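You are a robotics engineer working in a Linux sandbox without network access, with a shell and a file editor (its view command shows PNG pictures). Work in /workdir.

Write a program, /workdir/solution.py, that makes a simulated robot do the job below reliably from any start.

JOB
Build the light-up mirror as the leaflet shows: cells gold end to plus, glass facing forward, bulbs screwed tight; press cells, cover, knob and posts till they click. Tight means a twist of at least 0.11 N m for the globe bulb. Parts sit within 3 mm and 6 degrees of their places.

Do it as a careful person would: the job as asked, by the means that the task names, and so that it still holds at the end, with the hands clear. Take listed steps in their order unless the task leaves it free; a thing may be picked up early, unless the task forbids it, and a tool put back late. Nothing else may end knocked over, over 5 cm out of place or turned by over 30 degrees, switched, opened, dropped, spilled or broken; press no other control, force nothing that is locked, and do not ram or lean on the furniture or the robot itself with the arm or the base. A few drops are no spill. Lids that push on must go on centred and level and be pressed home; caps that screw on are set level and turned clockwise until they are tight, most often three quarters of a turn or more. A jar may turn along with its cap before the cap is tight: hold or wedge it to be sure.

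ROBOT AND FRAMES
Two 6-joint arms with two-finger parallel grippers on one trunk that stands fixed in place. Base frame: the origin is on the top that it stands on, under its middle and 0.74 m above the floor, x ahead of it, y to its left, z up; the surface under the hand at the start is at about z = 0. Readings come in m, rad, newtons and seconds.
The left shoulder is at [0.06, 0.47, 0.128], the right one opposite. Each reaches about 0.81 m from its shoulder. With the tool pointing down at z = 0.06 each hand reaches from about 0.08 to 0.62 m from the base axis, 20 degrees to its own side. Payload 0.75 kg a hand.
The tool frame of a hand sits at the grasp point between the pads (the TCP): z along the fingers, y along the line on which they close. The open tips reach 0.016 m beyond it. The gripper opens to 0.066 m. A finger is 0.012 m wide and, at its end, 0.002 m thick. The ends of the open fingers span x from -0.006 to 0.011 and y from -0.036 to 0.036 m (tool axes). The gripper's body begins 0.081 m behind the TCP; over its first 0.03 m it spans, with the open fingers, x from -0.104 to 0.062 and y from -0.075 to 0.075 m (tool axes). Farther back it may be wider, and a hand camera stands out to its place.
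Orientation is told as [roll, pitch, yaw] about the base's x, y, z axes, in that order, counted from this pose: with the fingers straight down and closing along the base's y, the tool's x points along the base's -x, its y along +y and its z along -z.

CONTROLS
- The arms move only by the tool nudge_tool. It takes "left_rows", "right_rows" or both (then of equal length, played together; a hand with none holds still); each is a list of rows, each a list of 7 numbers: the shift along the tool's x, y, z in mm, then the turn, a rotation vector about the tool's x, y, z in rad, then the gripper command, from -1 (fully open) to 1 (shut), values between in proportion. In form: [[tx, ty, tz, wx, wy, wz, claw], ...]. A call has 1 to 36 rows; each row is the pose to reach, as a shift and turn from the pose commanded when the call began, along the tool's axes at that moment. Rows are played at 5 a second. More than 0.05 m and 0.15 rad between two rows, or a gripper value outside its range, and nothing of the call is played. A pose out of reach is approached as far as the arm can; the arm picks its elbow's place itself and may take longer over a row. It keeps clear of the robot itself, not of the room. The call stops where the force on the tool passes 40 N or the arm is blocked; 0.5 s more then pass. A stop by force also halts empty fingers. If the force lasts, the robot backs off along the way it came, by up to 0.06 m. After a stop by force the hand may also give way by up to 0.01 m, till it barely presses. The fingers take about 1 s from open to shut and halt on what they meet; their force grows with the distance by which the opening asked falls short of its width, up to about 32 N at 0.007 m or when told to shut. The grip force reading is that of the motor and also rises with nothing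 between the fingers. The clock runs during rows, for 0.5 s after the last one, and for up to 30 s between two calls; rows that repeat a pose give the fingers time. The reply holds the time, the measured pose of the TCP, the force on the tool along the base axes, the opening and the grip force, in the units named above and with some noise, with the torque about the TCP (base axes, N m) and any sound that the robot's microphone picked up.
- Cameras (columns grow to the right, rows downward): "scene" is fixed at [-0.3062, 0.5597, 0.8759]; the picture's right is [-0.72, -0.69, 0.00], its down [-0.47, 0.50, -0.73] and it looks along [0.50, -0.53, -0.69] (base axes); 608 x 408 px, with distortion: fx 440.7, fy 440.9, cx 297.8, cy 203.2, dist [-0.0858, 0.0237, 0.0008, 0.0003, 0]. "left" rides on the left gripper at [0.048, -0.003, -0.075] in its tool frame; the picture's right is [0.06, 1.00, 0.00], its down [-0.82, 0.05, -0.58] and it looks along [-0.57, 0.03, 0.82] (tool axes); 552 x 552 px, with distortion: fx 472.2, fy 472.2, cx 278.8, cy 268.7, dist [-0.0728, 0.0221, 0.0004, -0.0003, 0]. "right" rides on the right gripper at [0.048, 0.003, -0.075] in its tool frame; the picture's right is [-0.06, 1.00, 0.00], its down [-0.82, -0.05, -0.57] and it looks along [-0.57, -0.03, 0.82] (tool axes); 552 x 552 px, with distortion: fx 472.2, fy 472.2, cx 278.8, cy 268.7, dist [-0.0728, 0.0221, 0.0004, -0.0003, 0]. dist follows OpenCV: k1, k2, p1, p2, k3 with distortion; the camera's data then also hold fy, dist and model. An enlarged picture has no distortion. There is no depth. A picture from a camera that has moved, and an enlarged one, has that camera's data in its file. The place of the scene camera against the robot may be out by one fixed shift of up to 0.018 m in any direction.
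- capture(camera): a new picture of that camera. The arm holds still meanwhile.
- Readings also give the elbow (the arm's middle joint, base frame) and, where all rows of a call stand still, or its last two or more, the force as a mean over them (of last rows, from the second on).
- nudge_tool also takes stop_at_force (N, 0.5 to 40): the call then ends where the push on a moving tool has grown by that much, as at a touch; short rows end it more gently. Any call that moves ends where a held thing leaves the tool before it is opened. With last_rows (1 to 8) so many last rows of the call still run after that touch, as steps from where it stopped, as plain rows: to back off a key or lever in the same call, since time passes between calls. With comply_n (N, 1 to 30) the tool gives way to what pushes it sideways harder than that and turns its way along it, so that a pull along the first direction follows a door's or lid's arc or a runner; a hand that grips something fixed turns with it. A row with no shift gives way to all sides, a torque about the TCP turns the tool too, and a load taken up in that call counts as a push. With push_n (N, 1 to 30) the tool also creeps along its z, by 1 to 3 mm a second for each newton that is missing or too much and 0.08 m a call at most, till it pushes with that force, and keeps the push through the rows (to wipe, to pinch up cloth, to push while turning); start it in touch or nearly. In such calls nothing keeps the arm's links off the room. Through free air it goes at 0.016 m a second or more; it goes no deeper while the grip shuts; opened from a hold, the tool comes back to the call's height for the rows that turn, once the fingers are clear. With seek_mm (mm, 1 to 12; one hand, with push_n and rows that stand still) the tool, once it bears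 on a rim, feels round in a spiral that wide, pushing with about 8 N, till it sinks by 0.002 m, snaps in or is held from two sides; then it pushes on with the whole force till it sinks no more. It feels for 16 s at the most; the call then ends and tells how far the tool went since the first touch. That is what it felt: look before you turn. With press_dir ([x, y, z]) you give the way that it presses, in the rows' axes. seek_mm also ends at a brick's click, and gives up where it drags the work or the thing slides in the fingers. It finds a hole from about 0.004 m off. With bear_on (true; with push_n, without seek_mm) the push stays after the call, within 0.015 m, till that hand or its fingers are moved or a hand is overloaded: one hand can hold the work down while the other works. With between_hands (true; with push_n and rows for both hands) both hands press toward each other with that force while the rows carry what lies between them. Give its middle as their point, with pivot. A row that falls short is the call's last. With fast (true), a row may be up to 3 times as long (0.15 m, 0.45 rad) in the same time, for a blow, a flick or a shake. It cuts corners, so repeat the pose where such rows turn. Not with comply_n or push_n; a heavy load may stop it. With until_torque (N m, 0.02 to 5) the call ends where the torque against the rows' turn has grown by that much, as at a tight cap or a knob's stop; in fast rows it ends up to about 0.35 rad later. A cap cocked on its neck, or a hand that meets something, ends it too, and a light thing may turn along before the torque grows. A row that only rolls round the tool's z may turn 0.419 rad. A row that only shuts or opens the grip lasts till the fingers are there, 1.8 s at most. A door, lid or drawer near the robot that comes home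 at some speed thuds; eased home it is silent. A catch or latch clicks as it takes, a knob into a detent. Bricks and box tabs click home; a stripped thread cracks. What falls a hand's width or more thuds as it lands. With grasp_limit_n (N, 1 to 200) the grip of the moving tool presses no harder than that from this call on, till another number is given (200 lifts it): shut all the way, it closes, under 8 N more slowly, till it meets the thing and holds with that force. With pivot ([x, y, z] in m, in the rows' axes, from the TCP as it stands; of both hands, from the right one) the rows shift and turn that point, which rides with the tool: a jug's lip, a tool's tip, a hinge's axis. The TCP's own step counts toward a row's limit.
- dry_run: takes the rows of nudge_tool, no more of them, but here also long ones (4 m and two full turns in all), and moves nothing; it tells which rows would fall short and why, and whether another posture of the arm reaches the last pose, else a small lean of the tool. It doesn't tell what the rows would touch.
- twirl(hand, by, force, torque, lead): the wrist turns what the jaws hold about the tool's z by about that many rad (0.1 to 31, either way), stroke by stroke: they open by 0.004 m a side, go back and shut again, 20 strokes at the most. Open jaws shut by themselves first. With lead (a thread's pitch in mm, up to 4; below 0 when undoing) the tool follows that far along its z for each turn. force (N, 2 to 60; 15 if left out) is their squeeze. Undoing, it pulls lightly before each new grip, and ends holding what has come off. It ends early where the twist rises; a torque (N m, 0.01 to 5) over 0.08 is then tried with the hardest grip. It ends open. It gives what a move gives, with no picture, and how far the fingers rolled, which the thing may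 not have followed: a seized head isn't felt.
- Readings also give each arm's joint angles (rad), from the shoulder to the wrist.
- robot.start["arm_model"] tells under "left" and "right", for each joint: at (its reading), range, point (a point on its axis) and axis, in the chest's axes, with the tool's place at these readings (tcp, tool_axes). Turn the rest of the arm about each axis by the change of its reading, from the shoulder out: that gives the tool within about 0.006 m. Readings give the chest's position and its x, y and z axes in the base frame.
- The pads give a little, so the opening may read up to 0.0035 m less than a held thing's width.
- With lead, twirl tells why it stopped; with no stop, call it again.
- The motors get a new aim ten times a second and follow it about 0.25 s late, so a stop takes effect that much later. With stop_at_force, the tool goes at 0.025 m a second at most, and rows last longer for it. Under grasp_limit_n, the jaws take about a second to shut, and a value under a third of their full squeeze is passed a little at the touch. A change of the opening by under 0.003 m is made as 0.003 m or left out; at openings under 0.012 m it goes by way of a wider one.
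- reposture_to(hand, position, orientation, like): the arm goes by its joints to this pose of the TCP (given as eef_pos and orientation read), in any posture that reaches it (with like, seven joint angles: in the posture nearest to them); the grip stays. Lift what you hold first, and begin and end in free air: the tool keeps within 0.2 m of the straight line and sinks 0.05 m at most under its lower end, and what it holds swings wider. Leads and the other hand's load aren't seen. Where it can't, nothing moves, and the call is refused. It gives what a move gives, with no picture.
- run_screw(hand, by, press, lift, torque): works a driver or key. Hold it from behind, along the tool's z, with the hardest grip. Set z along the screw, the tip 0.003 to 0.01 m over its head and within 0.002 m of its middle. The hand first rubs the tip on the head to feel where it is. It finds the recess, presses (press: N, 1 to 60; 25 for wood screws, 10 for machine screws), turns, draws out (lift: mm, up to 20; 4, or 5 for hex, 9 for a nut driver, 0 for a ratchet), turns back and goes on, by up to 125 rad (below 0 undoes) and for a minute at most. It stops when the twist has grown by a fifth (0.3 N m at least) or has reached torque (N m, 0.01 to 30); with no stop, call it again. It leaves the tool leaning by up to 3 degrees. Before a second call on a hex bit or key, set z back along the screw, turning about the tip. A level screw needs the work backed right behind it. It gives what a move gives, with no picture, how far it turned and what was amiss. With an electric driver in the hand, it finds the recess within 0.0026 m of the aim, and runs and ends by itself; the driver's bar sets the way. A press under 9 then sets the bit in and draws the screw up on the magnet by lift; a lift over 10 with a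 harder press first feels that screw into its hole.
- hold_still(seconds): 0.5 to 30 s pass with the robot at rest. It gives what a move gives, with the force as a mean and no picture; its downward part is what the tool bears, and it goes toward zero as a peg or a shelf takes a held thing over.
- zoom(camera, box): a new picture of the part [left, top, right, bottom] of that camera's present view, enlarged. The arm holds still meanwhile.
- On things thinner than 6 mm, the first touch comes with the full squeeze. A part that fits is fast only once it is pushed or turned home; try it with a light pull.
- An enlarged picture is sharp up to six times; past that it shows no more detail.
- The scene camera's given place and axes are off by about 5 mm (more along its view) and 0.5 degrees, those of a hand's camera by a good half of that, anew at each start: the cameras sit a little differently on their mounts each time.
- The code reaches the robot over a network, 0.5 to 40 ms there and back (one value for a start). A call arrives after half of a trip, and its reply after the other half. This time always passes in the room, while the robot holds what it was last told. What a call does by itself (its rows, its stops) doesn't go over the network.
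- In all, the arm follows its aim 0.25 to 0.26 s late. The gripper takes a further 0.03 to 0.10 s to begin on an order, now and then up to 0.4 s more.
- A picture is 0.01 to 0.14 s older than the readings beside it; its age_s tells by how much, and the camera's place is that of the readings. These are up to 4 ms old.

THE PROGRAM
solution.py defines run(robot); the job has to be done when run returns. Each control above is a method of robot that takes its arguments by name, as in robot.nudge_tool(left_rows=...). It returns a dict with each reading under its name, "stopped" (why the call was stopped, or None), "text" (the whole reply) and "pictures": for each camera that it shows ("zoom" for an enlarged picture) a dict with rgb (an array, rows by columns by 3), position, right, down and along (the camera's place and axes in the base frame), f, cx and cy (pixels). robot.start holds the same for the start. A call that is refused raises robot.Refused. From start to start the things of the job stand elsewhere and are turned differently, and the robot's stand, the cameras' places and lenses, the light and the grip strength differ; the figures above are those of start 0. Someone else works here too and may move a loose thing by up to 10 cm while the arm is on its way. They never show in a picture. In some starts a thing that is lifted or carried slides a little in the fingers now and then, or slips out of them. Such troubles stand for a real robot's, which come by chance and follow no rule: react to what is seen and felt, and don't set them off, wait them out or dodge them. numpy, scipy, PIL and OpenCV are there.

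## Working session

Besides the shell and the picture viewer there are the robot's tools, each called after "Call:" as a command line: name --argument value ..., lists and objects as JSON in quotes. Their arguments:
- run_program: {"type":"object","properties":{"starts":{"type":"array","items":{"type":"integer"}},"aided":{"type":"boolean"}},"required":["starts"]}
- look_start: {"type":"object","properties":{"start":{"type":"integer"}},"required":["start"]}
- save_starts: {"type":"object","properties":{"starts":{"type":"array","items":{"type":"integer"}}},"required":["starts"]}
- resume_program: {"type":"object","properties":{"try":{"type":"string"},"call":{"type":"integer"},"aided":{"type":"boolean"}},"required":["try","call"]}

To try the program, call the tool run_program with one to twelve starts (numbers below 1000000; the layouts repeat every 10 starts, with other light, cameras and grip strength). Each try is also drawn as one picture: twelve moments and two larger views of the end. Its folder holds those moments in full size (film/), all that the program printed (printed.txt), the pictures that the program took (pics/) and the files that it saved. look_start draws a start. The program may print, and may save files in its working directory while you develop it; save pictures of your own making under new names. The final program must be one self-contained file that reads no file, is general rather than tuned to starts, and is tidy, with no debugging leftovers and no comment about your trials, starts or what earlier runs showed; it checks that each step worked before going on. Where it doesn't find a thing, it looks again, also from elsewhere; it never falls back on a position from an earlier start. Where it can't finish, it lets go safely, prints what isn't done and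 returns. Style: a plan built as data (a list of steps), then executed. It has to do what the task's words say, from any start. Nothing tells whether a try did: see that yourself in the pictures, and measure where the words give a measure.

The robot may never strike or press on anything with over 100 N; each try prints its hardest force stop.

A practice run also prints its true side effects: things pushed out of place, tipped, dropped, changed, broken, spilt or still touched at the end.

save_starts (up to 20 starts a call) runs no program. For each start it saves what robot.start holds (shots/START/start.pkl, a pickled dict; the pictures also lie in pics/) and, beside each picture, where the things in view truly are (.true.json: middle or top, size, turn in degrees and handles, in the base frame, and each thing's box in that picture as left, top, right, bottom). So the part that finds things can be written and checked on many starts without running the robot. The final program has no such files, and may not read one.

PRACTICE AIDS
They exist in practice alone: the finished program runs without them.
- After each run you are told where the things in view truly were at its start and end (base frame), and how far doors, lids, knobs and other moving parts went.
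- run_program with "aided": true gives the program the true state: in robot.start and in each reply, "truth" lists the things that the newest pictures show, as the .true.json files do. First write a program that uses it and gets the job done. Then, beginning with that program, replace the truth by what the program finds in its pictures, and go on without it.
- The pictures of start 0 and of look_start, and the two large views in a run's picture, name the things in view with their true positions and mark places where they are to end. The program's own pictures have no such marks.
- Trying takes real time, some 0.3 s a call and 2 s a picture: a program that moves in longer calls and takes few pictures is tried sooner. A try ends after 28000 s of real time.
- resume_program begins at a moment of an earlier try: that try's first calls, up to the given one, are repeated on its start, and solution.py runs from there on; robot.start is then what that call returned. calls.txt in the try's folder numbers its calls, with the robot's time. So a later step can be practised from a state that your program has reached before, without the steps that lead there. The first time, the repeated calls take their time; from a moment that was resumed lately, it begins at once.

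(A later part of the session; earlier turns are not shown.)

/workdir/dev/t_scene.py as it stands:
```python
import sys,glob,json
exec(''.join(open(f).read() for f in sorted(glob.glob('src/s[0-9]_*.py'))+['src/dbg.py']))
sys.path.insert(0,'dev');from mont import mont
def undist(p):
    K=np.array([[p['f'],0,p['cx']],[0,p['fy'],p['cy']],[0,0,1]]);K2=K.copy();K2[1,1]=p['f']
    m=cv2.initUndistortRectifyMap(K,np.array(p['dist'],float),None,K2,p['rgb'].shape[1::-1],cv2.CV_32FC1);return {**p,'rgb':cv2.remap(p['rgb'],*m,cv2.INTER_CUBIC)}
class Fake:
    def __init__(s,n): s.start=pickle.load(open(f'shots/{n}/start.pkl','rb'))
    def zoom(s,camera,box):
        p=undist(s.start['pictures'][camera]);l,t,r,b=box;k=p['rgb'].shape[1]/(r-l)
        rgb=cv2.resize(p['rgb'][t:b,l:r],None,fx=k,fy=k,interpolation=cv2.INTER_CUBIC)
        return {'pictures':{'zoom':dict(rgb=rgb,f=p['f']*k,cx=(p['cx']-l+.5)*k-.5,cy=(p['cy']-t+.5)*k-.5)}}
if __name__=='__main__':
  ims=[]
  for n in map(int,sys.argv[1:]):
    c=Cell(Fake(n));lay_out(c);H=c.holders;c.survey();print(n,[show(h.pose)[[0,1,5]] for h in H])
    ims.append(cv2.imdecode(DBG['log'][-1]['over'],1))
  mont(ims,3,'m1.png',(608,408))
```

```bash
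cd /workdir; cat src/s4_cell.py src/dbg.py
```

```text
# ---------------------------------------------------------------- the work cell

WORK_AREA = np.array([200.0, 0, 25]), (140, 400)    # middle and half size of the table within reach
POLE = np.array([(0, 0, z, 52) for z in (0, 50)] + [(-0.4 * k, 0, 80 + k, 42) for k in range(0, 500, 40)])
AFAR = np.array([-300.0, 200, 500])                 # any eye from which to take points of an outline
FLAT = spread((1, 1, 0), (0, 0, 0.4))               # how well a thing on the table stays put
HOLDER_TURNS = np.arange(-36, 37, 4) * DEG


class Cell:
    """The robot and the things round it."""

    def __init__(self, robot):
        self.robot, self.belief = robot, Belief()
        self.arms = [Arm(self, side) for side in ("left", "right")]
        self.scene = Camera(self.belief, "scene", robot.start["pictures"]["scene"], None, np.eye(4), spread(11, 0.5))
        self.table = Thing(self.belief, "table", None)
        self.vision = Vision(robot, self.belief)
        self.vision.arms, self.things = self.arms, self.vision.things
        self.holders, self.heard, self.backdrop, self.chance = [], [], [], np.random.default_rng(0)

    def call(self, control, **arguments):
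        reply = getattr(self.robot, control)(**arguments)
        for arm in self.arms:
            arm.read(reply)
        if reply.get("heard"):
            self.heard.append(reply["heard"])
        return reply

    def add(self, name, shape, parent=None, place=np.eye(4), deviation=FLAT):
        self.things.append(Thing(self.belief, name, shape, parent, place, deviation))
        return self.things[-1]

    def other(self, arm):
        return self.arms[1 - self.arms.index(arm)]

    def nearest_arms(self, thing):
        return sorted(self.arms, key=lambda arm: norm(arm.pivots[0] - thing.pose[:3, 3]))

    def contents(self, holder):
        return [thing for thing in self.things if thing.parent is holder]

    def family(self, thing):
        """A thing with all that rests in it."""
        return [thing] + [member for part in self.contents(thing) for member in self.family(part)]

    # keeping clear

    def gauge(self, arm, ignore=(), opening=None, others=(), alone=False):
        """A function that tells, for joints of the arm, the least gap between it (with its load) and all else."""
        load = self.contents(arm)
        solids = [(t.pose, s) for t in self.things if t.known and t not in (*load, *ignore) for s in t.shape.solids]
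        faces = [solid.faces @ inverse(place) for place, solid in solids + self.backdrop] + [np.array([[0, 0, 1, 0]])]
        firsts, faces = np.cumsum([0] + [len(f) for f in faces[:-1]]), np.vstack(faces)
        other = self.other(arm)
        postures = () if alone else (other.joints, *others)
        fixed = np.vstack([POLE] + [other.balls(joints) + (0, 0, 0, 10) for joints in postures])
        carried = [apply(inverse(arm.pose) @ t.pose, t.shape.outline(AFAR)[0][::9]) for t in load if t not in ignore]
        carried = np.vstack(carried + [np.zeros((0, 3))])

        def gap(joints):
            balls = arm.balls(joints, opening)
            if len(carried):
                balls = np.vstack([balls, np.c_[apply(arm.pose_at(joints), carried), np.zeros(len(carried))]])
            centres, radii = balls[:, :3], balls[:, 3]
            to_solids = np.maximum.reduceat(centres @ faces[:, :3].T + faces[:, 3], firsts, axis=1).min(1)
            to_balls = (cdist(centres, fixed[:, :3]) - fixed[:, 3]).min(1)
            return (np.minimum(to_solids, to_balls) - radii).min()
        return gap

    def route(self, arm, goal):
        """Stops, in joints, of a way to goal that keeps clear of everything."""
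        gap = self.gauge(arm)
        start = arm.aim
        least = [min(22, gap(end) - 1.5) for end in (start, goal)]

        def clear(a, b):
            count = int(arm.span(a, b) / 12) + 2
            for joints in self.chance.permutation(np.linspace(a, b, count)):
                room = gap(joints)
                if room < 22 and all(room < low + 0.15 * arm.span(end, joints) for end, low in zip((start, goal), least)):
                    return False
            return True

        def exits(end):
            """Joints, above and nearer to the shoulder, that can be reached straight from end."""
            m = arm.pose_at(end)
            inward = (arm.pivots[0] - m[:3, 3]) * (1, 1, 0)
            shifts = [Z * up + inward * share for up in (15, 45, 90, 140, 200) for share in (0, 0.12, 0.3)]
            found = [arm.solve(pose(shift) @ m, end) for shift in shifts]
            return [end] + [joints for joints in found if joints is not None and clear(end, joints)]

        if clear(start, goal):
            return [goal]
        ups, downs = exits(start), exits(goal)
        ways = [[up, down] for up in ups for down in downs]
        for scatter in (0.1, 0.2, 0.3, 0.4, 0.5):
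            for way in sorted(ways, key=lambda w: sum(map(arm.span, [start, *w], [*w, goal]))):
                if all(map(clear, way, way[1:])):
                    return [*way, goal]
            ways = []
            for _ in range(80):
                up, down = self.chance.choice(ups), self.chance.choice(downs)
                between = up + (down - up) * self.chance.uniform(0, 1, 6) + self.chance.normal(0, scatter, 6) * (1, 1, 1, 0, 1, 0)
                ways += [[up, between, down]] if arm.allows(between, 0.05) else []
        raise NoWay(f"the {arm.side} arm has no free way")

    def withdraw(self, arm):
        """Takes an arm to its own side, out of the other's way."""
        side = np.sign(arm.pivots[0, 1])
        rest = pointing(arm.pivots[0] * (1, 1, 0) + (230, -side * 90, 290), -side * 35)
        if norm(arm.pose[:3, 3] - rest[:3, 3]) > 40:
            arm.travel(rest)

    # looking

    def view(self, arm, target, bearing, elevation, distance):
        """The tool pose from which the arm's camera sees target, looking towards bearing and down by elevation."""
        forward = pose(turn=Z * bearing * DEG)[:3, :3] @ (np.cos(elevation * DEG), 0, -np.sin(elevation * DEG))
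        tool = pointing((0, 0, 0), bearing, 90 - elevation - 33)
        return pose(target - forward * distance - apply(tool, arm.camera.link.anchor[:3, 3])) @ tool

    def tour(self, arm, target, things, count, distances=(170, 215, 270), elevations=(20, 35, 50, 65), margin=22, others=()):
        """Takes the arm to well separated places from which it sees most of the things near target, and yields at each."""
        gap = self.gauge(arm, others=others)
        points = np.vstack([target] + [apply(t.pose, t.shape.outline(AFAR)[0]) for t in things])
        points = points[np.argsort(norm(points - target, axis=1))[:len(points) // 2 + 1:3]]
        bodies = [(t.pose, t.shape.solids) for t in self.things if t.known and t not in things]
        bodies += self.other(arm).bodies(arm.camera)
        outward = np.arctan2(*(target - arm.pivots[0])[1::-1]) / DEG
        offers = []
        for bearing in outward + np.arange(-75, 76, 15):
            for elevation in elevations:
                for distance in distances:
                    tool = self.view(arm, target, bearing, elevation, distance)
                    joints = arm.solve(tool, margin=0.1)
                    room = 0 if joints is None or joints[4] < 0.35 else gap(joints)
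                    if room < margin:
                        continue
                    eye = (tool @ arm.camera.link.anchor)[:3, 3]
                    merit = (0.05 + unhidden(eye, points, bodies).mean()) * (distances[0] / distance) ** 0.8
                    merit *= (1 - abs(elevation - elevations[1]) / 150) * min(1, room / 50) ** 0.4
                    offers.append((merit, unit(eye - target), tool))
                    break
        seen = []
        while offers and len(seen) < count:
            offers.sort(key=lambda offer: offer[0] * min([1.0] + [norm(offer[1] - direction) for direction in seen]))
            _, direction, tool = offers.pop()
            try:
                arm.travel(tool)
            except NoWay:
                continue
            seen.append(direction)
            yield

    def calibrate(self, arm):
        """Finds how the hand's camera sits against the fingers."""
        fingers = Thing(self.belief, "fingers", None, arm, pose(), spread(0.05, 0.02))
        fingers.known = True
        for opening in (OPEN, 36):
            arm.grip(opening)
            fingers.shape = finger_shape(arm.width)
            self.vision.arms = []
            self.vision.fit(self.vision.snap(arm.camera), [fingers])
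            self.vision.arms = self.arms
        arm.grip(OPEN)

    def survey(self):
        """Finds the holders and what is in them from afar, or else by going over the table with a hand's camera."""
        middle, reach = WORK_AREA
        for camera in chain([self.scene], self.sweep(middle + Y * 250), self.sweep(middle - Y * 250), self.sweep(middle)):
            picture = self.vision.snap(camera, *((middle, 700) if camera is self.scene else ()))
            for holder in self.holders:
                if not holder.known:
                    holder.hang(None, pose(middle * (1, 1, 0)), FLAT)
                    self.vision.acquire(picture, self.family(holder), pose(middle), reach, HOLDER_TURNS, 5, FLAT * 30)
            if all(holder.known for holder in self.holders):
                return
        raise Trouble("the kit is not to be seen")

    def sweep(self, target, things=(), count=2):
        """Takes a hand that holds nothing to places high above target, and yields its camera at each."""
        arm = min((arm for arm in self.arms if not self.contents(arm)), key=lambda arm: norm(arm.pivots[0] - target))
        if not self.contents(self.other(arm)):
            self.withdraw(self.other(arm))
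        for _ in self.tour(arm, target, things, count, (340, 390, 290), (50, 65, 80), 40):
            yield arm.camera

    def check_holder(self, holder, picture, sights):
        """Searches for a holder that the picture should show and does not. Tells whether it is found to have moved."""
        bar = sights[holder].quality + 0.1 if sights[holder].good else 0
        if sights[holder].length < 150 or bar > 0.75:
            return False
        return self.vision.acquire(picture, self.family(holder), holder.pose, 120, HOLDER_TURNS, 5, FLAT * 30, bar) > 0

    def check_part(self, part, picture, bar):
        """Searches for a part on the table and on the holders near it, in each of the ways in which it may rest."""
        middle, points = part.middle, part.shape.corners()
        own_middle, undo, results = apply(inverse(part.pose), middle), self.vision.remember(part), []
        angles = np.linspace(0, 2 * np.pi, max(16, int(norm(points - own_middle, axis=1).max() * 0.9)), endpoint=False)
        for rest, holder in product(part.shape.rests, [self.table] + self.holders):
            if holder is not self.table and self.distance(holder, middle) > 120:
                continue
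            top = 0 if holder is self.table else holder.shape.corners()[:, 2].max()
            lying = pose(turn=np.array(rest) * DEG)
            lying[:3, 3] = (middle - apply(lying, own_middle)) * (1, 1, 0) + Z * (top - apply(lying, points)[:, 2].min())
            part.hang(holder, lying, FLAT)
            deviation = part.sliding(4, 5) + spread(0.7, 1.5)
            quality = self.vision.acquire(picture, [part], pose(part.middle), 125, angles, 4, deviation)
            if quality > bar and self.holder_under(part.middle) is holder:
                results.append((quality, self.vision.remember(part)))
            undo()
        quality, adopt = max(results, key=lambda result: result[0], default=(0, undo))
        adopt()
        return quality > 0

    @staticmethod
    def distance(holder, point):
        """How far a point is from being over a holder."""
        return holder.shape.solids[0].gap(apply(inverse(holder.pose), point * (1, 1, 0)))

    def holder_under(self, point):
        return next((holder for holder in self.holders if self.distance(holder, point) < 1), self.table)

    def find(self, thing):
        """Makes sure of a thing's place by looking from several sides, and searches for it if it is not there."""
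        for camera in chain(self.sweep(thing.middle, [thing], 4), [self.scene]):
            picture = self.vision.snap(camera, *((thing.middle, 350) if camera is self.scene else ()))
            sights = self.vision.fit(picture)
            if any([self.check_holder(holder, picture, sights) for holder in self.holders]):
                sights = self.vision.fit(picture)
            sight = sights[thing]
            if sight.good and (sight.quality > 0.6 or not thing.shape.rests):
                return
            if self.check_part(thing, picture, max(0.5, sight.quality + 0.15)) or sight.good:
                return
        raise Trouble(f"the {thing.name} is not to be seen")


import pickle, time, os, traceback
np.set_printoptions(precision=2, suppress=True, linewidth=170)
DBG = dict(n=0, tag='', log=[], keep=False, dir='.')
def overlay(vision, picture, sights=None):
    im = picture.rgb[..., ::-1].copy()
    for t in ([t for t in vision.things if t.known] + [t for t in (sights or {}) if t not in vision.things]):
        m = vision._visible(picture, t, t.pose)[0]
        if m.sum() < 2: continue
        px = vision._trace(picture, t, t.pose, m)[1].round().astype(int)
        im[px[:, 1], px[:, 0]] = (0, 255, 0) if sights is None or sights[t].good else (0, 0, 255)
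    return im if picture.camera.name == 'scene' else im[::-1, ::-1].copy()
def said(sights): return ' '.join(f'{t.name[:6]}:{s.length:.0f}/{s.edges:.2f}/{s.colour:.2f}' + ('' if s.good else '!') for t, s in sights.items() if s.length > 0)
def record(vision, picture, sights, what=''):
    DBG['n'] += 1; n = DBG['n']
    ok, jpg = cv2.imencode('.jpg', overlay(vision, picture, sights), [1, 90])
    cam = picture.camera
    DBG['log'].append(dict(n=n, tag=DBG['tag'], what=what, cam=cam.name, over=jpg, raw=cv2.imencode('.png', picture.rgb)[1] if DBG['keep'] else cv2.imencode('.jpg', picture.rgb, [1, 93])[1],
        f=picture.focal, c=picture.centre, pose=cam.pose, text=said(sights or {}),
        things=[(t.name, t.pose, sights[t].good if sights else None, getattr(t.parent, 'name', getattr(t.parent, 'side', None))) for t in vision.things if t.known],
        arms=[(a.pose, a.width, a.joints) for a in vision.arms], truth=DBG.get('last', {}).get('truth'), call=vision.robot.n))
    note(f'  #{n} {cam.name[0]} {what}', said(sights or {}))
_fit, _acq = Vision.fit, Vision.acquire
def fit_(self, picture, things=None, start=None, widest=14):
    s = _fit(self, picture, things, start, widest)
    if not DBG.get('in'): record(self, picture, s)
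    return s
def acq_(self, picture, things, *a, **k):
    DBG['in'] = True; t = time.time()
    r = _acq(self, picture, things, *a, **k); DBG['in'] = False
    if r or not k.get('bar', a[5] if len(a) > 5 else 0): record(self, picture, defaultdict(Sight, {t: self.judge(picture, t) for t in things if t.known}), f'acquire {things[0].name} {r:.2f} {time.time()-t:.0f}s')
    return r
Vision.fit, Vision.acquire = fit_, acq_
def show(m): return np.r_[m[:3, 3], rotation_vector(m) / DEG].round(1)
TXT = []
def dump():
    pickle.dump(DBG.get('calls'), open(DBG['dir'] + '/calls.pkl', 'wb'))
    pickle.dump(DBG['log'], open(DBG['dir'] + '/log.pkl', 'wb')); open(DBG['dir'] + '/dbg.txt', 'w').write('\n'.join(TXT) + '\n')
_call = Cell.call
def call_(self, control, **k):
    r = _call(self, control, **k); DBG['reply'] = r
    for a in self.arms:
        if a.side + '_rows' in k and a.command is not None:
            row = k[a.side + '_rows'][-1]; _, piv, ax = a._chain(a.joints); m = a._chain(a.joints)[0]
            J = np.c_[np.cross(ax, m[:3, 3] - piv) / 1000, ax]
            DBG.setdefault('calls', []).append(dict(n=self.robot.n, tag=DBG['tag'], side=a.side, cmd=a._invert(a.command @ pose(row[:3], row[3:6]), a.joints), q=a.joints, aim=a.aim, rows=len(k[a.side + '_rows']),
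                tau=J @ np.r_[r[a.side + '_ft_force'], r[a.side + '_wrist_torque']], F=r[a.side + '_ft_force'], J=J))
    odd = {a: b for a, b in r.items() if not any(w in a for w in ('eef', 'orient', 'force', 'torque', 'width', 'joint', 'elbow', 'chest', 'clock', 'text', 'pictures', 'truth', 'arm_model', 'allow')) and b}
    if odd: note('   !', self.robot.n, control, {a: b for a, b in odd.items() if not a.startswith('stopped in')})
    return r
Cell.call = call_
_print = print
def note(*a):
    s = ' '.join(str(np.round(x, 2)) if isinstance(x, float) else str(x) for x in a); TXT.append(s.replace('array', ''))
    if DBG.get('echo'): _print(TXT[-1])
def print(*a): note('PRINT', *a); _print(*a)
class Counter:
    def __init__(self, robot, start, n): self.robot, self.start, self.n, self.Refused = robot, start, n, robot.Refused
    def __getattr__(self, name):
        def f(**k):
            self.n += 1
            DBG['last'] = getattr(self.robot, name)(**k)
            return DBG['last']
        return f
ARMKEYS = 'joints aim lag trend command drag opening adrift width'.split()
def save_state(cell, k):
    nodes = cell.things + cell.arms + [cell.table]
    st = {a: b for a, b in cell.robot.start.items() if a != 'pictures'}
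    st['pictures'] = {n: {**p, 'rgb': p['rgb'].shape} if not isinstance(p['rgb'], tuple) else p for n, p in cell.robot.start['pictures'].items()}
    DBG.setdefault('states', {})[k] = dict(call=cell.robot.n, start=st, mean=cell.belief.mean.copy(), cov=cell.belief.cov.astype(np.float64).copy(),
        things=[(t.link.anchor.copy(), t.known, nodes.index(t.parent) if t.parent else None) for t in cell.things],
        arms=[{a: np.copy(getattr(arm, a)) if isinstance(getattr(arm, a), np.ndarray) else getattr(arm, a) for a in ARMKEYS} for arm in cell.arms],
        backdrop=[(p, s.corners) for p, s in cell.backdrop])
    pickle.dump(DBG['states'], open(DBG['dir'] + '/states.pkl', 'wb'))
def restore(cell, S):
    nodes = cell.things + cell.arms + [cell.table]
    cell.belief.mean, cell.belief.cov = S['mean'], S['cov']
    for t, (a, k, p) in zip(cell.things, S['things']): t.link.anchor, t.known, t.parent = a, k, (None if p is None else nodes[p])
    for arm, d in zip(cell.arms, S['arms']): arm.__dict__.update(d)
    cell.backdrop = [(p, Solid(c)) for p, c in S['backdrop']]
STATE = None
def only(robot): return range(17)
_attempt, _bearings, _assign, _run = Fitting.attempt, get_bearings, assign, run
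def attempt_(self):
    cell, k = self.cell, DBG['fittings'].index(self)
    if not self.troubles: save_state(cell, k)
    DBG['tag'] = f"{k}{self.part.name}"; note('==', k, self.part.name, self.action, 'call', cell.robot.n, DBG.get('reply', {}).get('clock'))
    _attempt(self)
    if self.done: save_state(cell, k + 1)
    dump()
Fitting.attempt = attempt_
def assign(cell):
    DBG['fittings'] = fs = _assign(cell)
    for k, f in enumerate(fs): f.finished = bool(STATE and k < STATE['k'])
    return [f for k, f in enumerate(fs) if k in only(cell.robot) and not f.finished]
def get_bearings(cell):
    DBG['cell'] = cell
    if STATE: restore(cell, STATE)
    else: _bearings(cell); note([show(h.pose) for h in cell.holders])
def run(robot):
    t = time.time(); start, n = robot.start, 0
    if STATE:
        start, n = dict(STATE['start']), STATE['call']
        start['pictures'] = {a: {**p, 'rgb': np.zeros(p['rgb'], np.uint8)} for a, p in start['pictures'].items()}
    try: _run(Counter(robot, start, n))
    except Exception as e: TXT.append(traceback.format_exc()); _print('EXC', DBG['tag'], repr(e))
    _print('real', int(time.time() - t), 'pics', DBG['n']); dump()
def tell(job, w):
    arm = job.arm; r = DBG['reply']
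    return f"{w} j6 {arm.joints[5]:.2f} T {r[arm.side + '_wrist_torque'][2]} w {arm.width:.1f} {arm.pose[:3, 3] - (job.part.pose @ job.grasp)[:3, 3]}"
```

```bash
cd /workdir; cat src/s5_job.py
```

```text
# ---------------------------------------------------------------- the plan

@dataclass(frozen=True)
class Kind:
    """How a kind of part is held and fitted."""
    hold: tuple             # the point that lies between the pads
    width: float            # how wide the part is there
    lift: float             # how far it must rise to leave its tray
    depth: float            # how far above its seat it first meets what takes it
    marks: tuple            # the points of it that must find their way in
    shy: float = 3.0        # how far above its seat it may stop before it is pressed
    play: float = 0.8       # how far they may be off for a try
    headings: tuple = (90, -90)
    leans: tuple = (0, 10, 20, 28)
    sways: tuple = (0,)     # turns of the grasp about the part's x
    turns: tuple = (0,)     # turns about z that leave the part the same
    room: tuple = (9, 7)    # how far each finger stands off it in the tray and at the seat


ROUND, FOOT = tuple(range(0, 360, 30)), ((0, 0, 0),)
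KINDS = {
    "cell": Kind((0, 0, 4), 18, 25, 23, ((0, -32, 0), (0, 32, 0)), 7, room=(9, 2)),
    "cover": Kind((0, 0, 18), 12, 20, 6, ((0, -40, 0), (0, 40, 0)), turns=(0, 180)),
    "knob": Kind((0, 0, 11), 26, 25, 11, FOOT, headings=ROUND, turns=ROUND),
    "post": Kind((0, 0, 128), 20, 35, 24, FOOT, 6, turns=(0, 180)),
    "mirror": Kind((0, 0, 105), 6, 35, 131, ((0, -92, 0), (0, 92, 0)), play=1.2, leans=(18, 25, 10)),
    "rail": Kind((0, 0, 19), 32, 20, 11, ((0, -100, 0), (0, 100, 0)), turns=(0, 180)),
    "bulb": Kind((0, 0, 40.5), 33, 35, 7.5, FOOT, 2, headings=ROUND, turns=ROUND),
    "magnifier": Kind((0, 0, 70), 56, 35, 24, FOOT, 3, 0.8, (0, 180), (0, -15, 15, -25, 25), (0, -15, 15, -25, 25), room=(5, 5)),
}


@dataclass(frozen=True)
class Step:
    action: str             # "press" till it clicks, "set" in, or "screw" tight
    part: str
    host: str
    seat: tuple             # where the part ends, in its host's frame


PLAN = [
    Step("press", "cell", "plinth", (-9.5, 62, 15)),
    Step("press", "cell", "plinth", (-40.5, 62, 15)),
    Step("press", "cover", "plinth", (-25, 62, 24)),
    Step("press", "knob", "plinth", (-30, -30, 30.5)),
    Step("press", "post", "plinth", (45, -100, 6)),
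    Step("press", "post", "plinth", (45, 100, 6)),
    Step("set", "mirror", "plinth", (45, 0, 30)),
    Step("set", "rail", "plinth", (45, 0, 150.2)),
    *[Step(action, "bulb", "rail", (0, y, z)) for y in (93, 31, -31, -93) for action, z in (("set", 23.5), ("screw", 15.4))],
    Step("set", "magnifier", "plinth", (-30, -92, 6)),
]


def lay_out(cell):
    """Puts the kit into the cell: the plinth, and the parts as they come in their two trays."""
    snug, lying = spread((0.6, 0.6, 0.15), (0.4, 0.4, 0.8)), spread((1, 1, 0.15), (0.2, 0.2, 1))
    plinth = cell.add("plinth", plinth_shape())
    small, large = cell.add("bulb tray", tray_shape()), cell.add("frame tray", tray_shape(half_y=88, top=24))
    for y in (43, -43):
        cell.add("cell", cell_shape(), small, pose((-14, y, 31)), lying)
    cell.add("cover", cover_shape(), small, pose((-88, 35, 22)), lying)
    cell.add("knob", knob_shape(), small, pose((-88, -55, 22)), lying)
    for x in (45, 105):
        for y in (40, -40):
            cell.add("bulb", bulb_shape(), small, pose((x, y, 6)), snug)
    for x in (85, -85):
        cell.add("post", post_shape(), large, pose((x, 0, 6)), snug)
    cell.add("mirror", mirror_shape(), large, pose((0, 62, 6), Z * 90 * DEG), snug)
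    cell.add("rail", rail_shape(), large, pose((0, -62, 24), Z * 90 * DEG), lying)
    cell.add("magnifier", magnifier_shape(), large, pose((0, 0, 6), Z * 90 * DEG), snug)
    cell.holders = [plinth, small, large]


# ---------------------------------------------------------------- doing a step

IN_HAND = spread(1, 1.5)
STROKE = 2.8        # rad of one turn of the wrist
TWIST = 0.25        # N m that a bulb must take; 0.11 are asked for
TRIES = 7


class Fitting:
    """One part's way to its seat."""

    def __init__(self, cell, action, part, host, seat):
        self.cell, self.vision, self.action, self.part, self.host, self.seat = cell, cell.vision, action, part, host, seat
        self.kind = KINDS[part.name]
        self.depth, self.turns = self.kind.depth, self.kind.turns
        self.arm = self.grasp = self.home = None
        self.finished, self.troubles = False, 0

    @property
    def done(self):
        return self.finished and self.part.parent is self.host and self.over_seat

    @property
    def over_seat(self):
        return norm(self.misses()[:, :2], axis=1).max() < 12

    @property
    def held(self):
        return self.arm is not None and self.part.parent is self.arm

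    @property
    def gripped(self):
        return self.arm.width > max(1.2, self.kind.width / 2)

    def attempt(self):
        """Goes on from where the part is now."""
        try:
            if self.troubles:
                self.recover()
            if self.action != "screw":
                self.bring()
            elif self.over_seat:
                self.screw()
            else:
                raise Trouble("it is not in its socket")
        except (Trouble, self.cell.robot.Refused) as trouble:
            note(traceback.format_exc())
            print(f"{self.part.name}: {trouble}")
            self.troubles += 1
            if self.troubles == TRIES:
                raise Trouble(f"the {self.part.name} cannot be fitted") from trouble

    def bring(self):
        if self.held and self.arm.solve(self.above_seat(0)) is None:
            self.put_back()
        if not self.held:
            self.choose_grasp()
            self.fetch()
        self.insert()
        if self.action == "press":
            self.press()
        self.release()

    def recover(self):
        """Frees the hand after a trouble, and finds out where the part and its host are."""
        cell, arm, part = self.cell, self.arm, self.part
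        if self.held:
            arm.grip(0)
            if self.gripped:
                self.lift()
                cell.find(self.host)
                return
            part.hang(cell.table, part.pose, IN_HAND)
        if arm is not None and norm(arm.pose[:3, 3] - part.middle) < 120:
            arm.grip(max(arm.width, self.kind.width + 2 * self.kind.room[1]))
            with suppress(NoWay):
                arm.rise(30)
            arm.grip(OPEN)
        cell.find(part)

    def put_back(self):
        """Puts the part back where it came from."""
        back = Fitting(self.cell, "set", self.part, *self.home)
        back.arm, back.grasp, back.home, back.depth = self.arm, self.grasp, self.home, self.kind.lift - 15
        back.insert()
        back.release()

    # taking

    def choose_grasp(self):
        """Picks the arm, the grasp and the turn of the seat with which both ends of the way can be reached."""
        kind, cell = self.kind, self.cell
        for arm in cell.nearest_arms(self.part):
            at_tray = cell.gauge(arm, [self.part], kind.width + 2 * kind.room[0], alone=True)
            at_seat = cell.gauge(arm, [self.part, self.host], kind.width + 4, alone=True)

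            def strain(tool, rise, gap):
                joints = [arm.solve(raised(tool, height), margin=0.08) for height in (0, rise)]
                if any(j is None for j in joints) or min(map(gap, joints)) < 0.5:
                    return np.inf
                return abs(joints[0][5]) + max(0, 10 - gap(joints[0])) / 5

            for lean, sway in product(kind.leans, kind.sways):
                offers = []
                for heading in kind.headings:
                    grasp = pose(kind.hold, X * sway * DEG) @ pointing((0, 0, 0), heading, lean) @ pose((-2.5, 0, -8))
                    fetch = strain(self.part.pose @ grasp, kind.lift + 10, at_tray)
                    for turn in self.turns if fetch < np.inf else ():
                        seat = self.seat @ turned(Z, turn * DEG)
                        offers.append((fetch + strain(self.host.pose @ seat @ grasp, self.depth + 30, at_seat), grasp, seat))
                cost, grasp, seat = min(offers, key=lambda offer: offer[0], default=(np.inf, None, None))
                if cost < np.inf:
                    self.arm, self.grasp, self.seat = arm, grasp, seat
                    note("grasp", arm.side, f"{lean}/{sway}", show(grasp), show(seat))
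                    return
        raise Trouble("no grasp is within reach")

    def close_in(self):
        """Brings the open fingers round the part."""
        kind, part, arm = self.kind, self.part, self.arm

        def above(height):
            return raised(part.pose @ self.grasp, height)
        top = apply(part.pose, part.shape.corners())[:, 2].max() - apply(part.pose, kind.hold)[2] + 14
        self.cell.withdraw(self.cell.other(arm))
        arm.grip(OPEN)
        arm.travel(above(top + 25))
        part.link.loosen(part.sliding(1, 0.4))
        slid = part.sliding(2, 2) + spread(0.3, 0.3)
        if not self.vision.follow(self.vision.snap(arm.camera), part, pose(part.middle), slid)[part].good:
            raise Trouble("it is not where it was")
        arm.grip(kind.width + 2 * kind.room[0])
        for _ in range(3):
            arm.steady(above(top), 1.0)
            if not self.vision.look(arm.camera, part.middle, 150)[part].good:
                raise Trouble("it is not where it was")
            note("fetch miss", arm.pose[:3, 3] - above(top)[:3, 3])
            if norm((arm.pose - above(top))[:2, 3]) < 1.3:
                break
        arm.rise(above(0)[2, 3] - arm.pose[2, 3], 4)
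        note("at grasp", arm.pose[:3, 3] - above(0)[:3, 3])
        if arm.pose[2, 3] > above(0)[2, 3] + 2:
            arm.rise(above(0)[2, 3] - arm.pose[2, 3], 2)
        if norm((arm.pose - above(0))[:3, 3]) > 4.5:
            raise Trouble("the fingers did not get round it")

    def take(self, force=200):
        self.arm.grip(0, force)
        if abs(self.arm.width - self.kind.width + 1.5) > 3.5:
            raise Trouble("the fingers missed it")

    def fetch(self):
        part = self.part
        self.close_in()
        self.take()
        if part.parent in self.cell.holders:
            part.parent.link.loosen(FLAT / 2)
        if not self.over_seat:
            self.home = part.parent, inverse(part.parent.pose) @ part.pose
        part.hang(self.arm, part.pose, spread(1.5, 2))
        self.lift()
        self.check_hold(self.arm.camera)

    def lift(self):
        """Lifts the part clear of its seat, or of whatever else it stands in."""
        if self.over_seat:
            height = self.depth + 10 - self.height()
        else:
            holder, place = self.home
            height = self.kind.lift + (holder.pose @ place - self.part.pose)[2, 3]
        if height > 0:
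            self.arm.rise(height)

    def check_hold(self, camera, focus=None, span=None):
        """Looks how the part sits between the pads now."""
        part, arm = self.part, self.arm
        if not self.gripped:
            raise Trouble("it slipped out of the fingers")
        part.link.loosen(IN_HAND if camera is arm.camera else IN_HAND / 3)
        between_pads = arm.pose @ pose((2.5, 0, 8), X * 90 * DEG)
        sights = self.vision.follow(self.vision.snap(camera, focus, span), part, between_pads, 1.5 * IN_HAND)
        note("held", arm.width, show(inverse(part.pose) @ arm.pose @ inverse(self.grasp)))
        return sights

    # putting in

    def above_seat(self, height):
        """The tool pose that holds the part that high above its seat."""
        return raised(self.host.pose @ self.seat, height) @ inverse(self.part.pose) @ self.arm.pose

    def misses(self):
        """How far each of the part's marks is from where it belongs."""
        return apply(inverse(self.host.pose @ self.seat) @ self.part.pose, self.kind.marks) - self.kind.marks

    def height(self):
        return self.misses()[:, 2].max()

    def watch(self, height):
        """Lets the free hand's camera see the part's marks, at about that height, against the host."""
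        camera, place = self.cell.other(self.arm).camera, raised(self.host.pose @ self.seat, height + 6)
        length = norm(self.kind.marks[0])
        views = [(place[:3, 3], 90 + length)] if length < 50 else [(mark, 90) for mark in apply(place, self.kind.marks)]
        return [self.vision.look(camera, *view) for view in views]

    def oversee(self):
        """Makes sure, with the free hand's camera, of the part in the hand and of its host."""
        camera, place = self.cell.other(self.arm).camera, apply(self.host.pose @ self.seat, Z * (self.depth + 10))
        sights = self.check_hold(camera, place, 220 + norm(self.kind.marks[0]))
        if sights[self.host].length > 150 and not sights[self.host].good:
            raise Trouble(f"the {self.host.name} is not where it was")

    def viewpoints(self):
        """Takes the free hand from one place to the next from which it sees the seat."""
        target = apply(self.host.pose @ self.seat, Z * (self.depth + 10))
        others = [self.arm.solve(self.above_seat(height)) for height in (0, self.depth + 30)]
        others = [joints for joints in others if joints is not None]
        for _ in self.cell.tour(self.cell.other(self.arm), target, [self.part], 6, others=others):
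            self.oversee()
            self.watch(self.height())
            yield

    def insert(self):
        """Tries, from ever other views and in the end also a little off the aim, till the part goes down into its seat."""
        kind, arm = self.kind, self.arm
        arm.travel(self.above_seat(self.depth + 25))
        self.check_hold(arm.camera)
        viewpoints = self.viewpoints()
        next(viewpoints, None)
        arm.settle(self.above_seat(self.depth + 10))
        self.cell.heard.clear()
        for attempt in range(12):
            if attempt % 3 == 0:
                next(viewpoints, None)
            probe = 0.25 * max(0, attempt - 4) * np.array([np.cos(2.4 * attempt), np.sin(2.4 * attempt), 0])
            for _ in range(3):
                marks = apply(inverse(arm.pose) @ self.part.pose, kind.marks)
                arm.steady(pose(probe) @ self.above_seat(self.depth + 3), kind.play, marks)
                self.part.link.loosen(IN_HAND / 5)
                self.watch(self.depth)
                note("hover", self.misses().ravel())
                if norm((self.misses() - probe)[:, :2], axis=1).max() < kind.play + 0.3:
                    break
            self.descend()
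            if self.clicked():
                return
            self.oversee()
            note("lowered", self.misses().ravel())
            if self.height() < kind.shy:
                return
            self.lift()
        raise Trouble("it would not go in")

    def descend(self):
        """Lowers the part bit by bit, till it is at its seat or something holds it up."""
        while self.height() > 0.8 and not self.clicked():
            inside = self.height() < self.depth - 8
            if self.arm.bearing() > (11 if inside else 7):
                break
            self.arm.rise(-min(self.height() + 1, 14 if inside and self.arm.bearing() < 4 else 6), 3.5)
            note("  down", self.misses().ravel(), self.arm.bearing(), self.cell.heard)
        self.arm.ease()

    def clicked(self):
        return self.action == "press" and any(word in sound for sound in self.cell.heard for word in ("snap", "click"))

    def press(self):
        self.arm.bear_down(self.part.pose[:3, 3], self.clicked)
        if not self.clicked():
            raise Trouble("it did not click")

    def let_go(self, place, deviation):
        """Opens the fingers, draws them off the part and looks at it."""
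        part, arm = self.part, self.arm
        part.hang(self.host, place, deviation)
        for thing in {self.host, self.cell.holders[0]} - {self.cell.table}:
            thing.link.loosen(FLAT / 3)
        arm.grip(self.kind.width + 2 * self.kind.room[1])
        arm.rise(part.shape.corners()[:, 2].max() - self.kind.hold[2] + 24)
        arm.grip(OPEN)
        return self.vision.look(arm.camera)

    def release(self):
        self.finished = self.clicked()
        sights = [self.let_go(raised(self.part.pose, -self.misses()[:, 2].mean()), spread(1, 1)), *self.watch(0)]
        note("left", show(inverse(self.host.pose @ self.seat) @ self.part.pose))
        self.finished = self.finished or any(sight[self.part].good for sight in sights) and abs(self.misses()).max() < 4
        if not self.finished:
            raise Trouble("it did not stay in its seat")

    # screwing

    def screw(self):
        """Turns the part, stroke by stroke and following it down, till it takes a twist of TWIST."""
        part = self.part
        self.arm = arm = self.cell.nearest_arms(part)[0]
        outward = np.arctan2(*(part.pose[:3, 3] - arm.pivots[0])[1::-1]) / DEG
        self.grasp = inverse(part.pose) @ pointing(apply(part.pose, self.kind.hold) + Z * 4, outward)
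        self.close_in()
        to_go = self.height() + 1
        part.link.loosen(spread((0, 0, 3), 0))
        arm.roll(-STROKE / 2)
        for stroke in range(12):
            self.take(16)
            free = arm.roll(STROKE, np.clip(to_go - 1.3 * stroke, 0, 1.3), 0.1, until_torque=0.15)
            note(tell(self, "stroke"))
            if not free:
                break
            arm.grip(self.kind.width + 9)
            arm.roll(-STROKE)
        self.take()
        tight = not free and not arm.roll(0.4, 0, 0.02, until_torque=TWIST)
        note(tell(self, f"tight {tight}"))
        sight = self.let_go(raised(self.host.pose @ self.seat, 2), spread((0.5, 0.5, 3), 1))[part]
        note("screwed", show(inverse(self.host.pose @ self.seat) @ part.pose))
        self.finished = tight and sight.good and self.height() < 4
        if not self.finished:
            raise Trouble("it is not yet tight")


# ---------------------------------------------------------------- doing the job

def get_bearings(cell):
    """Finds the holders, and lets each hand learn its errors by seeing them from several sides."""
    plinth, *trays = cell.holders
    cell.survey()
    leaflet = [(x, y, z) for x, z in ((160, 0), (400, 0), (400, 275), (285, 275)) for y in (-220, 220)]
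    cell.backdrop = [(plinth.pose, Solid(leaflet))]
    for arm in cell.arms:
        cell.calibrate(arm)
    for arm in cell.arms:
        tray = min(trays, key=lambda t: norm(t.pose[:3, 3] - arm.pivots[0]))
        for holder, count, distances in ((plinth, 1, (330, 290)), (plinth, 3, (230, 280)), (tray, 2, (310, 360))):
            for _ in cell.tour(arm, apply(holder.pose, Z * 30), [holder], count, distances, (45, 60, 75), 45):
                picture = cell.vision.snap(arm.camera)
                if count == 1 or not cell.vision.fit(picture)[holder].good:
                    cell.vision.acquire(picture, cell.family(holder), holder.pose, 70, np.arange(-12, 13, 3) * DEG, 3)
        note(arm.side, arm.offsets.error / DEG, arm.base.error, arm.camera.link.error * (1, 1, 1, 57, 57, 57))
        cell.withdraw(arm)


def assign(cell):
    """Gives each step of the plan its part; a step that screws works on the part of the step before."""
    stock, fittings = list(cell.things), []
    for step in PLAN:
        part = fittings[-1].part if step.action == "screw" else stock.pop([t.name for t in stock].index(step.part))
        host = next(t for t in cell.things if t.name == step.host)
        fittings.append(Fitting(cell, step.action, part, host, pose(step.seat)))
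    return fittings


def work_through(fittings):
    """Always works on the first step that is not done."""
    while not all(fitting.done for fitting in fittings):
        for fitting in fittings:
            fitting.finished = fitting.done
        next(fitting for fitting in fittings if not fitting.finished).attempt()


def clear_hands(cell, fittings):
    """Puts back what is still held, and takes both hands away from the work."""
    moves = [fitting.put_back for fitting in fittings if fitting.held and fitting.home]
    for move in moves + [partial(cell.withdraw, arm) for arm in cell.arms]:
        try:
            move()
        except (Trouble, cell.robot.Refused) as trouble:
            print("on leaving:", trouble)


def run(robot):
    cell = Cell(robot)
    lay_out(cell)
    fittings = assign(cell)
    try:
        get_bearings(cell)
        work_through(fittings)
    except (Trouble, robot.Refused) as trouble:
        print("giving up:", trouble)
    clear_hands(cell, fittings)
    left = [f"{fitting.action} {fitting.part.name}" for fitting in fittings if not fitting.done]
    print("not done: " + ", ".join(left) if left else "the mirror is built")
```

```bash
cd /workdir; cat /tmp/an2.py; ls runs; ls runs/020* runs/021* | head -50; cat dev/resume.py dev/tr.py dev/see.py dev/txt.sh
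```

```text
import sys,glob,json
exec(open('dev/t_scene.py').read().split("if __name__")[0])
from see import load
run='020_start5'; L=load(run); S=pickle.load(open(f'runs/{run}/states.pkl','rb'))[0]
class R: pass
r=R(); r.start=dict(S['start']); r.start['pictures']={a:{**p,'rgb':np.zeros(p['rgb'],np.uint8)} for a,p in r.start['pictures'].items()}
c=Cell(r)
calls=open(f'runs/{run}/calls.txt').read().split('\n')
fs=[f for f in sorted(glob.glob(f'runs/{run}/pics/*zoom.json'),key=lambda f:int(f.split('/')[-1].split('_')[0]))]
seen={}
for n,e in L.items(): seen.setdefault(e['call'],e)
print(len(fs),len(seen))
C=pickle.load(open(f'runs/{run}/calls.pkl','rb'))
for f,(call,e) in list(zip(fs,seen.items()))[:75]:
    if e['cam']=='scene': continue
    j=json.load(open(f)); i=['left','right'].index(e['cam']); a=c.arms[i]
    cam=frame(j['right'],j['down'],j['along'],np.array(j['position'])*1000)
    tool=a._chain(e['arms'][i][2])[0]
    d=inverse(tool@a.camera.link.anchor)@cam
    last=max([x['n'] for x in C if x['side']==e['cam'] and x['n']<call],default=0)
    _print(e['n'],e['cam'][0],call-last,d[:3,3].round(1),(rotation_vector(d)*1e3).round(1),end=' | ' if e['n']%2 else '\n')
002_start7
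003_start0
004_start3
005_start0
005_start1
005_start2
006_start2
006_start4
007_start2
008_start2
009_start2
010_start0
010_start2
011_start0
011_start2
012_start0
012_start2
013_start2
014_start2
015_start2
016_start2
017_start2
018_start2
019_start2
020_start5
020_start6
021_start5
runs/020_start5:
calls.pkl
calls.txt
dbg.txt
film
film.png
log.pkl
pics
printed.txt
solution.py
states.pkl

runs/020_start6:
calls.pkl
calls.txt
dbg.txt
film
film.png
log.pkl
pics
printed.txt
solution.py
states.pkl

runs/021_start5:
calls.pkl
calls.txt
dbg.txt
film
film.png
log.pkl
out.pkl
pics
printed.txt
solution.py
"""python dev/resume.py RUN K [extra files] : builds a solution.py that goes on from step K of that run"""
import sys,pickle,glob,base64,zlib,subprocess
d=glob.glob(f'/workdir/runs/{sys.argv[1]}*')[0]; k=int(sys.argv[2])
S=pickle.load(open(d+'/states.pkl','rb'))[k]; S['k']=k
open('/tmp/state.py','w').write('import base64, zlib\nSTATE = pickle.loads(zlib.decompress(base64.b64decode(%r)))\n'%base64.b64encode(zlib.compress(pickle.dumps(S))))
subprocess.run(['sh','/workdir/build.sh','src/dbg.py','/tmp/state.py']+sys.argv[3:]); print(d.split('/')[-1],'call',S['call'])
"""tr.py RUN name n.. : truth against belief"""
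import sys; sys.path.insert(0,'/workdir/dev')
from see import *
np.set_printoptions(precision=1,suppress=True,linewidth=200)
L=load(sys.argv[1]); nm=sys.argv[2]
for n in sys.argv[3:]:
    e=L[int(n)]
    print(n,e['cam'][0],'call',e['call'],[(np.round(np.array(t['centre'])*1000).astype(int).tolist(),t['yaw'],t['tilt']) for t in e['truth'] or [] if nm in t['name'] and 'holder' not in t['name']],
      '| held', [(p[:3,3].round(1).tolist(), round(float(np.degrees(np.arccos(min(1,p[2,2])))),1)) for name,p,g,par in e['things'] if par in('left','right')])
import sys, pickle, cv2, numpy as np
sys.path.insert(0,'/workdir/dev')
from mont import mont
def load(run):
    import glob
    d=glob.glob(f'/workdir/runs/{run}*')[0] if '/' not in run else run
    return {e['n']:e for e in pickle.load(open(d+'/log.pkl','rb'))}
def img(e,raw=False):
    if raw:
        im=cv2.imdecode(e['raw'],1)[...,::-1]
        return im.copy() if e['cam']=='scene' else im[::-1,::-1].copy()
    return cv2.imdecode(e['over'],1)
if __name__=='__main__':
    L=load(sys.argv[1]); ims=[];labs=[]
    cols=int(sys.argv[2]); size=int(sys.argv[3])
    for a in sys.argv[4:]:
        raw=a.endswith('r'); n=int(a.rstrip('r'))
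        im=img(L[n],raw); h,w=im.shape[:2]; s=size/max(h,w)
        im=cv2.resize(im,None,fx=s,fy=s,interpolation=cv2.INTER_AREA if s<1 else cv2.INTER_CUBIC)
        o=np.zeros((size,size,3),np.uint8); o[:im.shape[0],:im.shape[1]]=im[:size,:size]
        cv2.putText(o,a,(4,16),0,0.55,(0,255,255),2); ims.append(o)
    while len(ims)%cols: ims.append(np.zeros_like(ims[0]))
    cv2.imwrite('/workdir/m1.png',np.vstack([np.hstack(ims[i:i+cols]) for i in range(0,len(ims),cols)]))
#!/bin/sh
# txt.sh RUN [from-pattern] : dbg text without picture lines
f=$(ls -d /workdir/runs/$1* | head -1)/dbg.txt
sed -n "/${2:-==}/,\$p" $f | grep -v '^  #' | grep -v '^  File\|^    [ a-zA-Z~^]\|^Traceback' | sed 's/  */ /g' | cut -c1-${3:-150}
```

```bash
cd /workdir; export OMP_NUM_THREADS=1 OPENBLAS_NUM_THREADS=1; sed -i "s/if e\['cam'\]=='scene': continue/if e['cam']=='scene' or not e['arms']: continue/" /tmp/an2.py; python /tmp/an2.py; cat dev/t_scene.py
```

```text
187 187
8 l 1 [-0.2 -0.1  0.1] [ 0.1 -1.1  1.3]
9 l 1 [-0.2 -0.2  0. ] [ 0.3 -0.7  0.8] | 10 l 1 [-0.8  1.   0.8] [0.5 0.2 1.2]
11 l 1 [-0.7  0.7  0.6] [-0.1 -0.2  1.7] | 12 l 1 [-0.8  0.1  0.3] [-0.1  0.3  1. ]
13 l 1 [-0.7  0.8  0.8] [-0.2 -0.3  1.6] | 14 r 1 [ 1.  -0.8 -0.3] [-0.1  0.   0.4]
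15 r 1 [ 1.2 -0.5 -0.2] [-0.6  1.1  1.7] | 16 r 1 [ 0.1 -0.1  0.2] [-1.5 -0.   0.2]
17 r 1 [ 0.1 -0.7 -0.4] [-1.   0.2 -0.4] | 18 r 1 [ 0.  -0.3  0.2] [ 0.4 -0.3 -0.1]
19 r 1 [ 0.9 -1.1 -0.7] [-1.4  1.1  1.2] | 20 r 1 [ 0.6 -0.6 -0.4] [ 0.3 -0.5  0.2]
21 r 1 [ 0.3 -0.9 -0.4] [-0.5  0.8  1.4] | 22 r 1 [ 0.2 -0.8 -0.7] [-0.4  0.6  0. ]
23 r 1 [ 0.6 -0.5 -0.3] [ 0.5 -0.4 -0.7] | 24 l 1 [-1.   0.7  0.4] [-0.4  0.   1.4]
25 l 2 [-1.1  0.5  0.5] [-0.1 -0.3  0.9] | 26 l 1 [-0.6  0.5 -0.2] [1.  0.4 0.9]
27 l 2 [-0.4  0.1 -0.2] [2.8 0.1 0.7] | 28 l 9 [-0.6  0.3  0.1] [ 0.3 -0.3 -0.3]
29 l 17 [-0.5  0.4  0.1] [ 0.6 -0.9 -0.2] | 31 l 27 [-0.4  0.6  0.1] [-1.1  0.2  0.1] | 32 l 35 [-0.5  0.7  0.1] [-1.   0.3  0.1]
34 l 1 [-0.5  0.8  0.6] [ 0.  -0.3  2. ]
35 r 1 [ 0.4 -0.4 -0.1] [-0.3  0.7  1.7] | 36 l 1 [-0.6  0.7  0.9] [-1.1 -1.1 -0.2]
38 l 2 [-0.5  0.7  1. ] [-1.5 -1.   0.1]
39 l 7 [-0.9  0.5  1.1] [-0.9  0.7  1.4] | 40 l 12 [-0.7  0.4  0.8] [-0.9 -1.   0.9]
41 r 1 [ 0.4 -0.4  0. ] [0.1 0.3 1.1] | 42 l 17 [-0.7  0.4  0.9] [-1.3 -1.2  0.5]
43 r 1 [ 0.5 -0.9 -0.5] [-2.2 -0.6  1.1] | 44 r 1 [ 0.4 -0.6 -0.3] [ 0.4 -0.2  1.1]
45 r 1 [ 0.3 -0.8 -0.5] [-0.3  0.2  1.9] | 46 r 1 [ 0.5 -0.7 -0.3] [-0.9 -0.4 -0.1]
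47 l 1 [-0.6  0.4  0.6] [-0.7 -0.9  0.8] | 48 l 2 [-0.8  0.1  0.7] [-0.3 -1.1  0.3]
49 l 1 [-0.7  0.5  0.1] [ 0.4 -0.2  0.9] | 50 l 2 [-1.   0.5  0. ] [ 0.3 -0.5  0.6]
51 l 7 [-0.3  0.2 -0.2] [-1.2 -1.5  0.4] | 52 r 1 [ 0.2 -0.6 -0.3] [ 0.2 -0.   0.2]
53 l 18 [-0.4  0.1 -0.1] [ 0.3 -0.6  0.5] | 54 r 1 [ 0.3 -0.8 -0.4] [-0.3  1.   1.2]
55 r 1 [ 0.2 -1.  -0.6] [-1.5  0.2  0.5] | 56 r 1 [ 0.3 -1.  -0.3] [0.1 1.  0.2]
57 r 1 [ 0.  -0.9 -0.7] [-1.2  1.6  0.7] | 58 l 1 [-0.8  0.7  1.1] [-1.6 -1.4  1.8]
59 l 2 [-0.9  0.5  1.2] [-1.3 -1.8  1.5] | 60 l 1 [-0.4  0.2  0. ] [-0.2 -0.9  0.5]
61 l 2 [-0.1 -0.1  0.2] [-0.4 -0.9  1.2] | 62 l 5 [-0.3  0.3 -0.2] [-0.6  1.   0.4]
63 r 1 [-0.2 -0.8 -0.7] [-1.3  1.2  0.8] | 64 l 17 [-0.3  0.3  0. ] [ 0.6 -0.2  0.6]
65 r 1 [ 0.4 -1.1 -0.2] [-1.4  0.3 -1. ] | 66 r 1 [ 0.4 -1.1 -0.3] [-0.5  1.1  1.1]
67 r 1 [ 0.2 -0.4 -0.6] [-0.3  1.3  0. ] | 68 r 1 [ 0.3 -0.8 -0.3] [-0.7  0.7 -0. ]
70 l 1 [-0.4  0.9  1. ] [0.1 0.1 0.7]
71 l 2 [-0.3  0.9  1. ] [0.  0.4 0.9] | 72 l 1 [-0.6  0.1 -0.1] [ 0.5 -0.8  0.5]
73 l 2 [-0.4 -0.1  0.1] [ 0.5 -0.4  1.1] | 74 l 6 [-0.2  0.1  0.2] [-1.3 -0.4  1. ]
75 l 14 [-0.3  0.2  0.1] [-1.5 -0.4  1.1] | 76 r 1 [ 0.3 -0.5 -0.2] [0.  1.1 0.2]
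77 l 25 [-0.5  0.2  0. ] [0.4 0.1 0.6] | 78 r 1 [-0.1 -0.6 -0.3] [-1.4  0.2  0.4]
79 r 1 [ 0.1 -0.7 -0.3] [-0.4  0.3  0.7] | 80 r 1 [ 0.2 -0.7 -0.4] [-1.4 -0.3  1. ]
81 r 1 [ 0.2 -0.6 -0.3] [-0.1  0.4  2. ] | import sys,glob,json
exec(''.join(open(f).read() for f in sorted(glob.glob('src/s[0-9]_*.py'))+['src/dbg.py']))
sys.path.insert(0,'dev');from mont import mont
def undist(p):
    K=np.array([[p['f'],0,p['cx']],[0,p['fy'],p['cy']],[0,0,1]]);K2=K.copy();K2[1,1]=p['f']
    m=cv2.initUndistortRectifyMap(K,np.array(p['dist'],float),None,K2,p['rgb'].shape[1::-1],cv2.CV_32FC1);return {**p,'rgb':cv2.remap(p['rgb'],*m,cv2.INTER_CUBIC)}
class Fake:
    def __init__(s,n): s.start=pickle.load(open(f'shots/{n}/start.pkl','rb'))
    def zoom(s,camera,box):
        p=undist(s.start['pictures'][camera]);l,t,r,b=box;k=p['rgb'].shape[1]/(r-l)
        rgb=cv2.resize(p['rgb'][t:b,l:r],None,fx=k,fy=k,interpolation=cv2.INTER_CUBIC)
        return {'pictures':{'zoom':dict(rgb=rgb,f=p['f']*k,cx=(p['cx']-l+.5)*k-.5,cy=(p['cy']-t+.5)*k-.5)}}
if __name__=='__main__':
  ims=[]
  for n in map(int,sys.argv[1:]):
    c=Cell(Fake(n));lay_out(c);H=c.holders;c.survey();print(n,[show(h.pose)[[0,1,5]] for h in H])
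    ims.append(cv2.imdecode(DBG['log'][-1]['over'],1))
  mont(ims,3,'m1.png',(608,408))
```

```bash
cd /workdir; tail -3 runs/020_start5/calls.txt | cut -c1-200; cat runs/020_start5/printed.txt | tail -5; grep '^==' runs/020_start5/dbg.txt | head -20; sed -n 160,200p runs/020_start5/calls.txt | cut -c1-110; nproc
```

```text
695 1358.1 s nudge_tool
696 1358.9 s reposture_to
697 1361.2 s nudge_tool
bulb: the right arm was stopped
giving up: the bulb cannot be fitted
on leaving: the right arm was stopped
not done: set bulb, screw bulb, set bulb, screw bulb, set bulb, screw bulb, set magnifier
real 2348 pics 203
== 0 cell press call 40 91.9
== 0 cell press call 97 202.1
== 1 cell press call 159 316.9
== 2 cover press call 196 387.8
== 3 knob press call 241 468.6
== 4 post press call 289 554.6
== 5 post press call 336 645.7
== 6 mirror set call 382 730.3
== 6 mirror set call 429 814.0
== 7 rail set call 484 919.0
== 8 bulb set call 524 995.2
== 9 bulb screw call 560 1074.7
== 10 bulb set call 609 1202.7
== 10 bulb set call 626 1234.8
== 10 bulb set call 642 1262.2
== 10 bulb set call 655 1295.8
== 10 bulb set call 664 1309.3
== 10 bulb set call 672 1320.7
== 10 bulb set call 681 1333.8
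160 323.3 s nudge_tool
161 324.2 s nudge_tool
162 329.2 s nudge_tool
163 329.2 s zoom
164 331.6 s nudge_tool
165 334.5 s nudge_tool
166 337.4 s nudge_tool
167 337.5 s zoom
168 339.6 s nudge_tool
169 340.9 s nudge_tool
170 341.8 s nudge_tool
171 343.6 s nudge_tool
172 343.6 s zoom
173 349.6 s nudge_tool
174 349.6 s zoom
175 354.2 s nudge_tool
176 354.3 s zoom
177 355.8 s zoom
178 359.2 s nudge_tool
179 367.1 s nudge_tool
180 367.1 s zoom
181 368.3 s zoom
182 371.6 s nudge_tool
183 374.5 s nudge_tool
184 374.5 s zoom
185 376.0 s nudge_tool
186 377.2 s nudge_tool
187 378.3 s nudge_tool
188 379.6 s nudge_tool
189 380.6 s nudge_tool
190 381.5 s nudge_tool
191 382.6 s nudge_tool
192 384.6 s nudge_tool
193 386.3 s nudge_tool
194 387.8 s nudge_tool
195 387.9 s zoom
196 388.4 s zoom
197 395.3 s nudge_tool
198 396.2 s nudge_tool
199 400.5 s nudge_tool
200 400.6 s zoom
2
```

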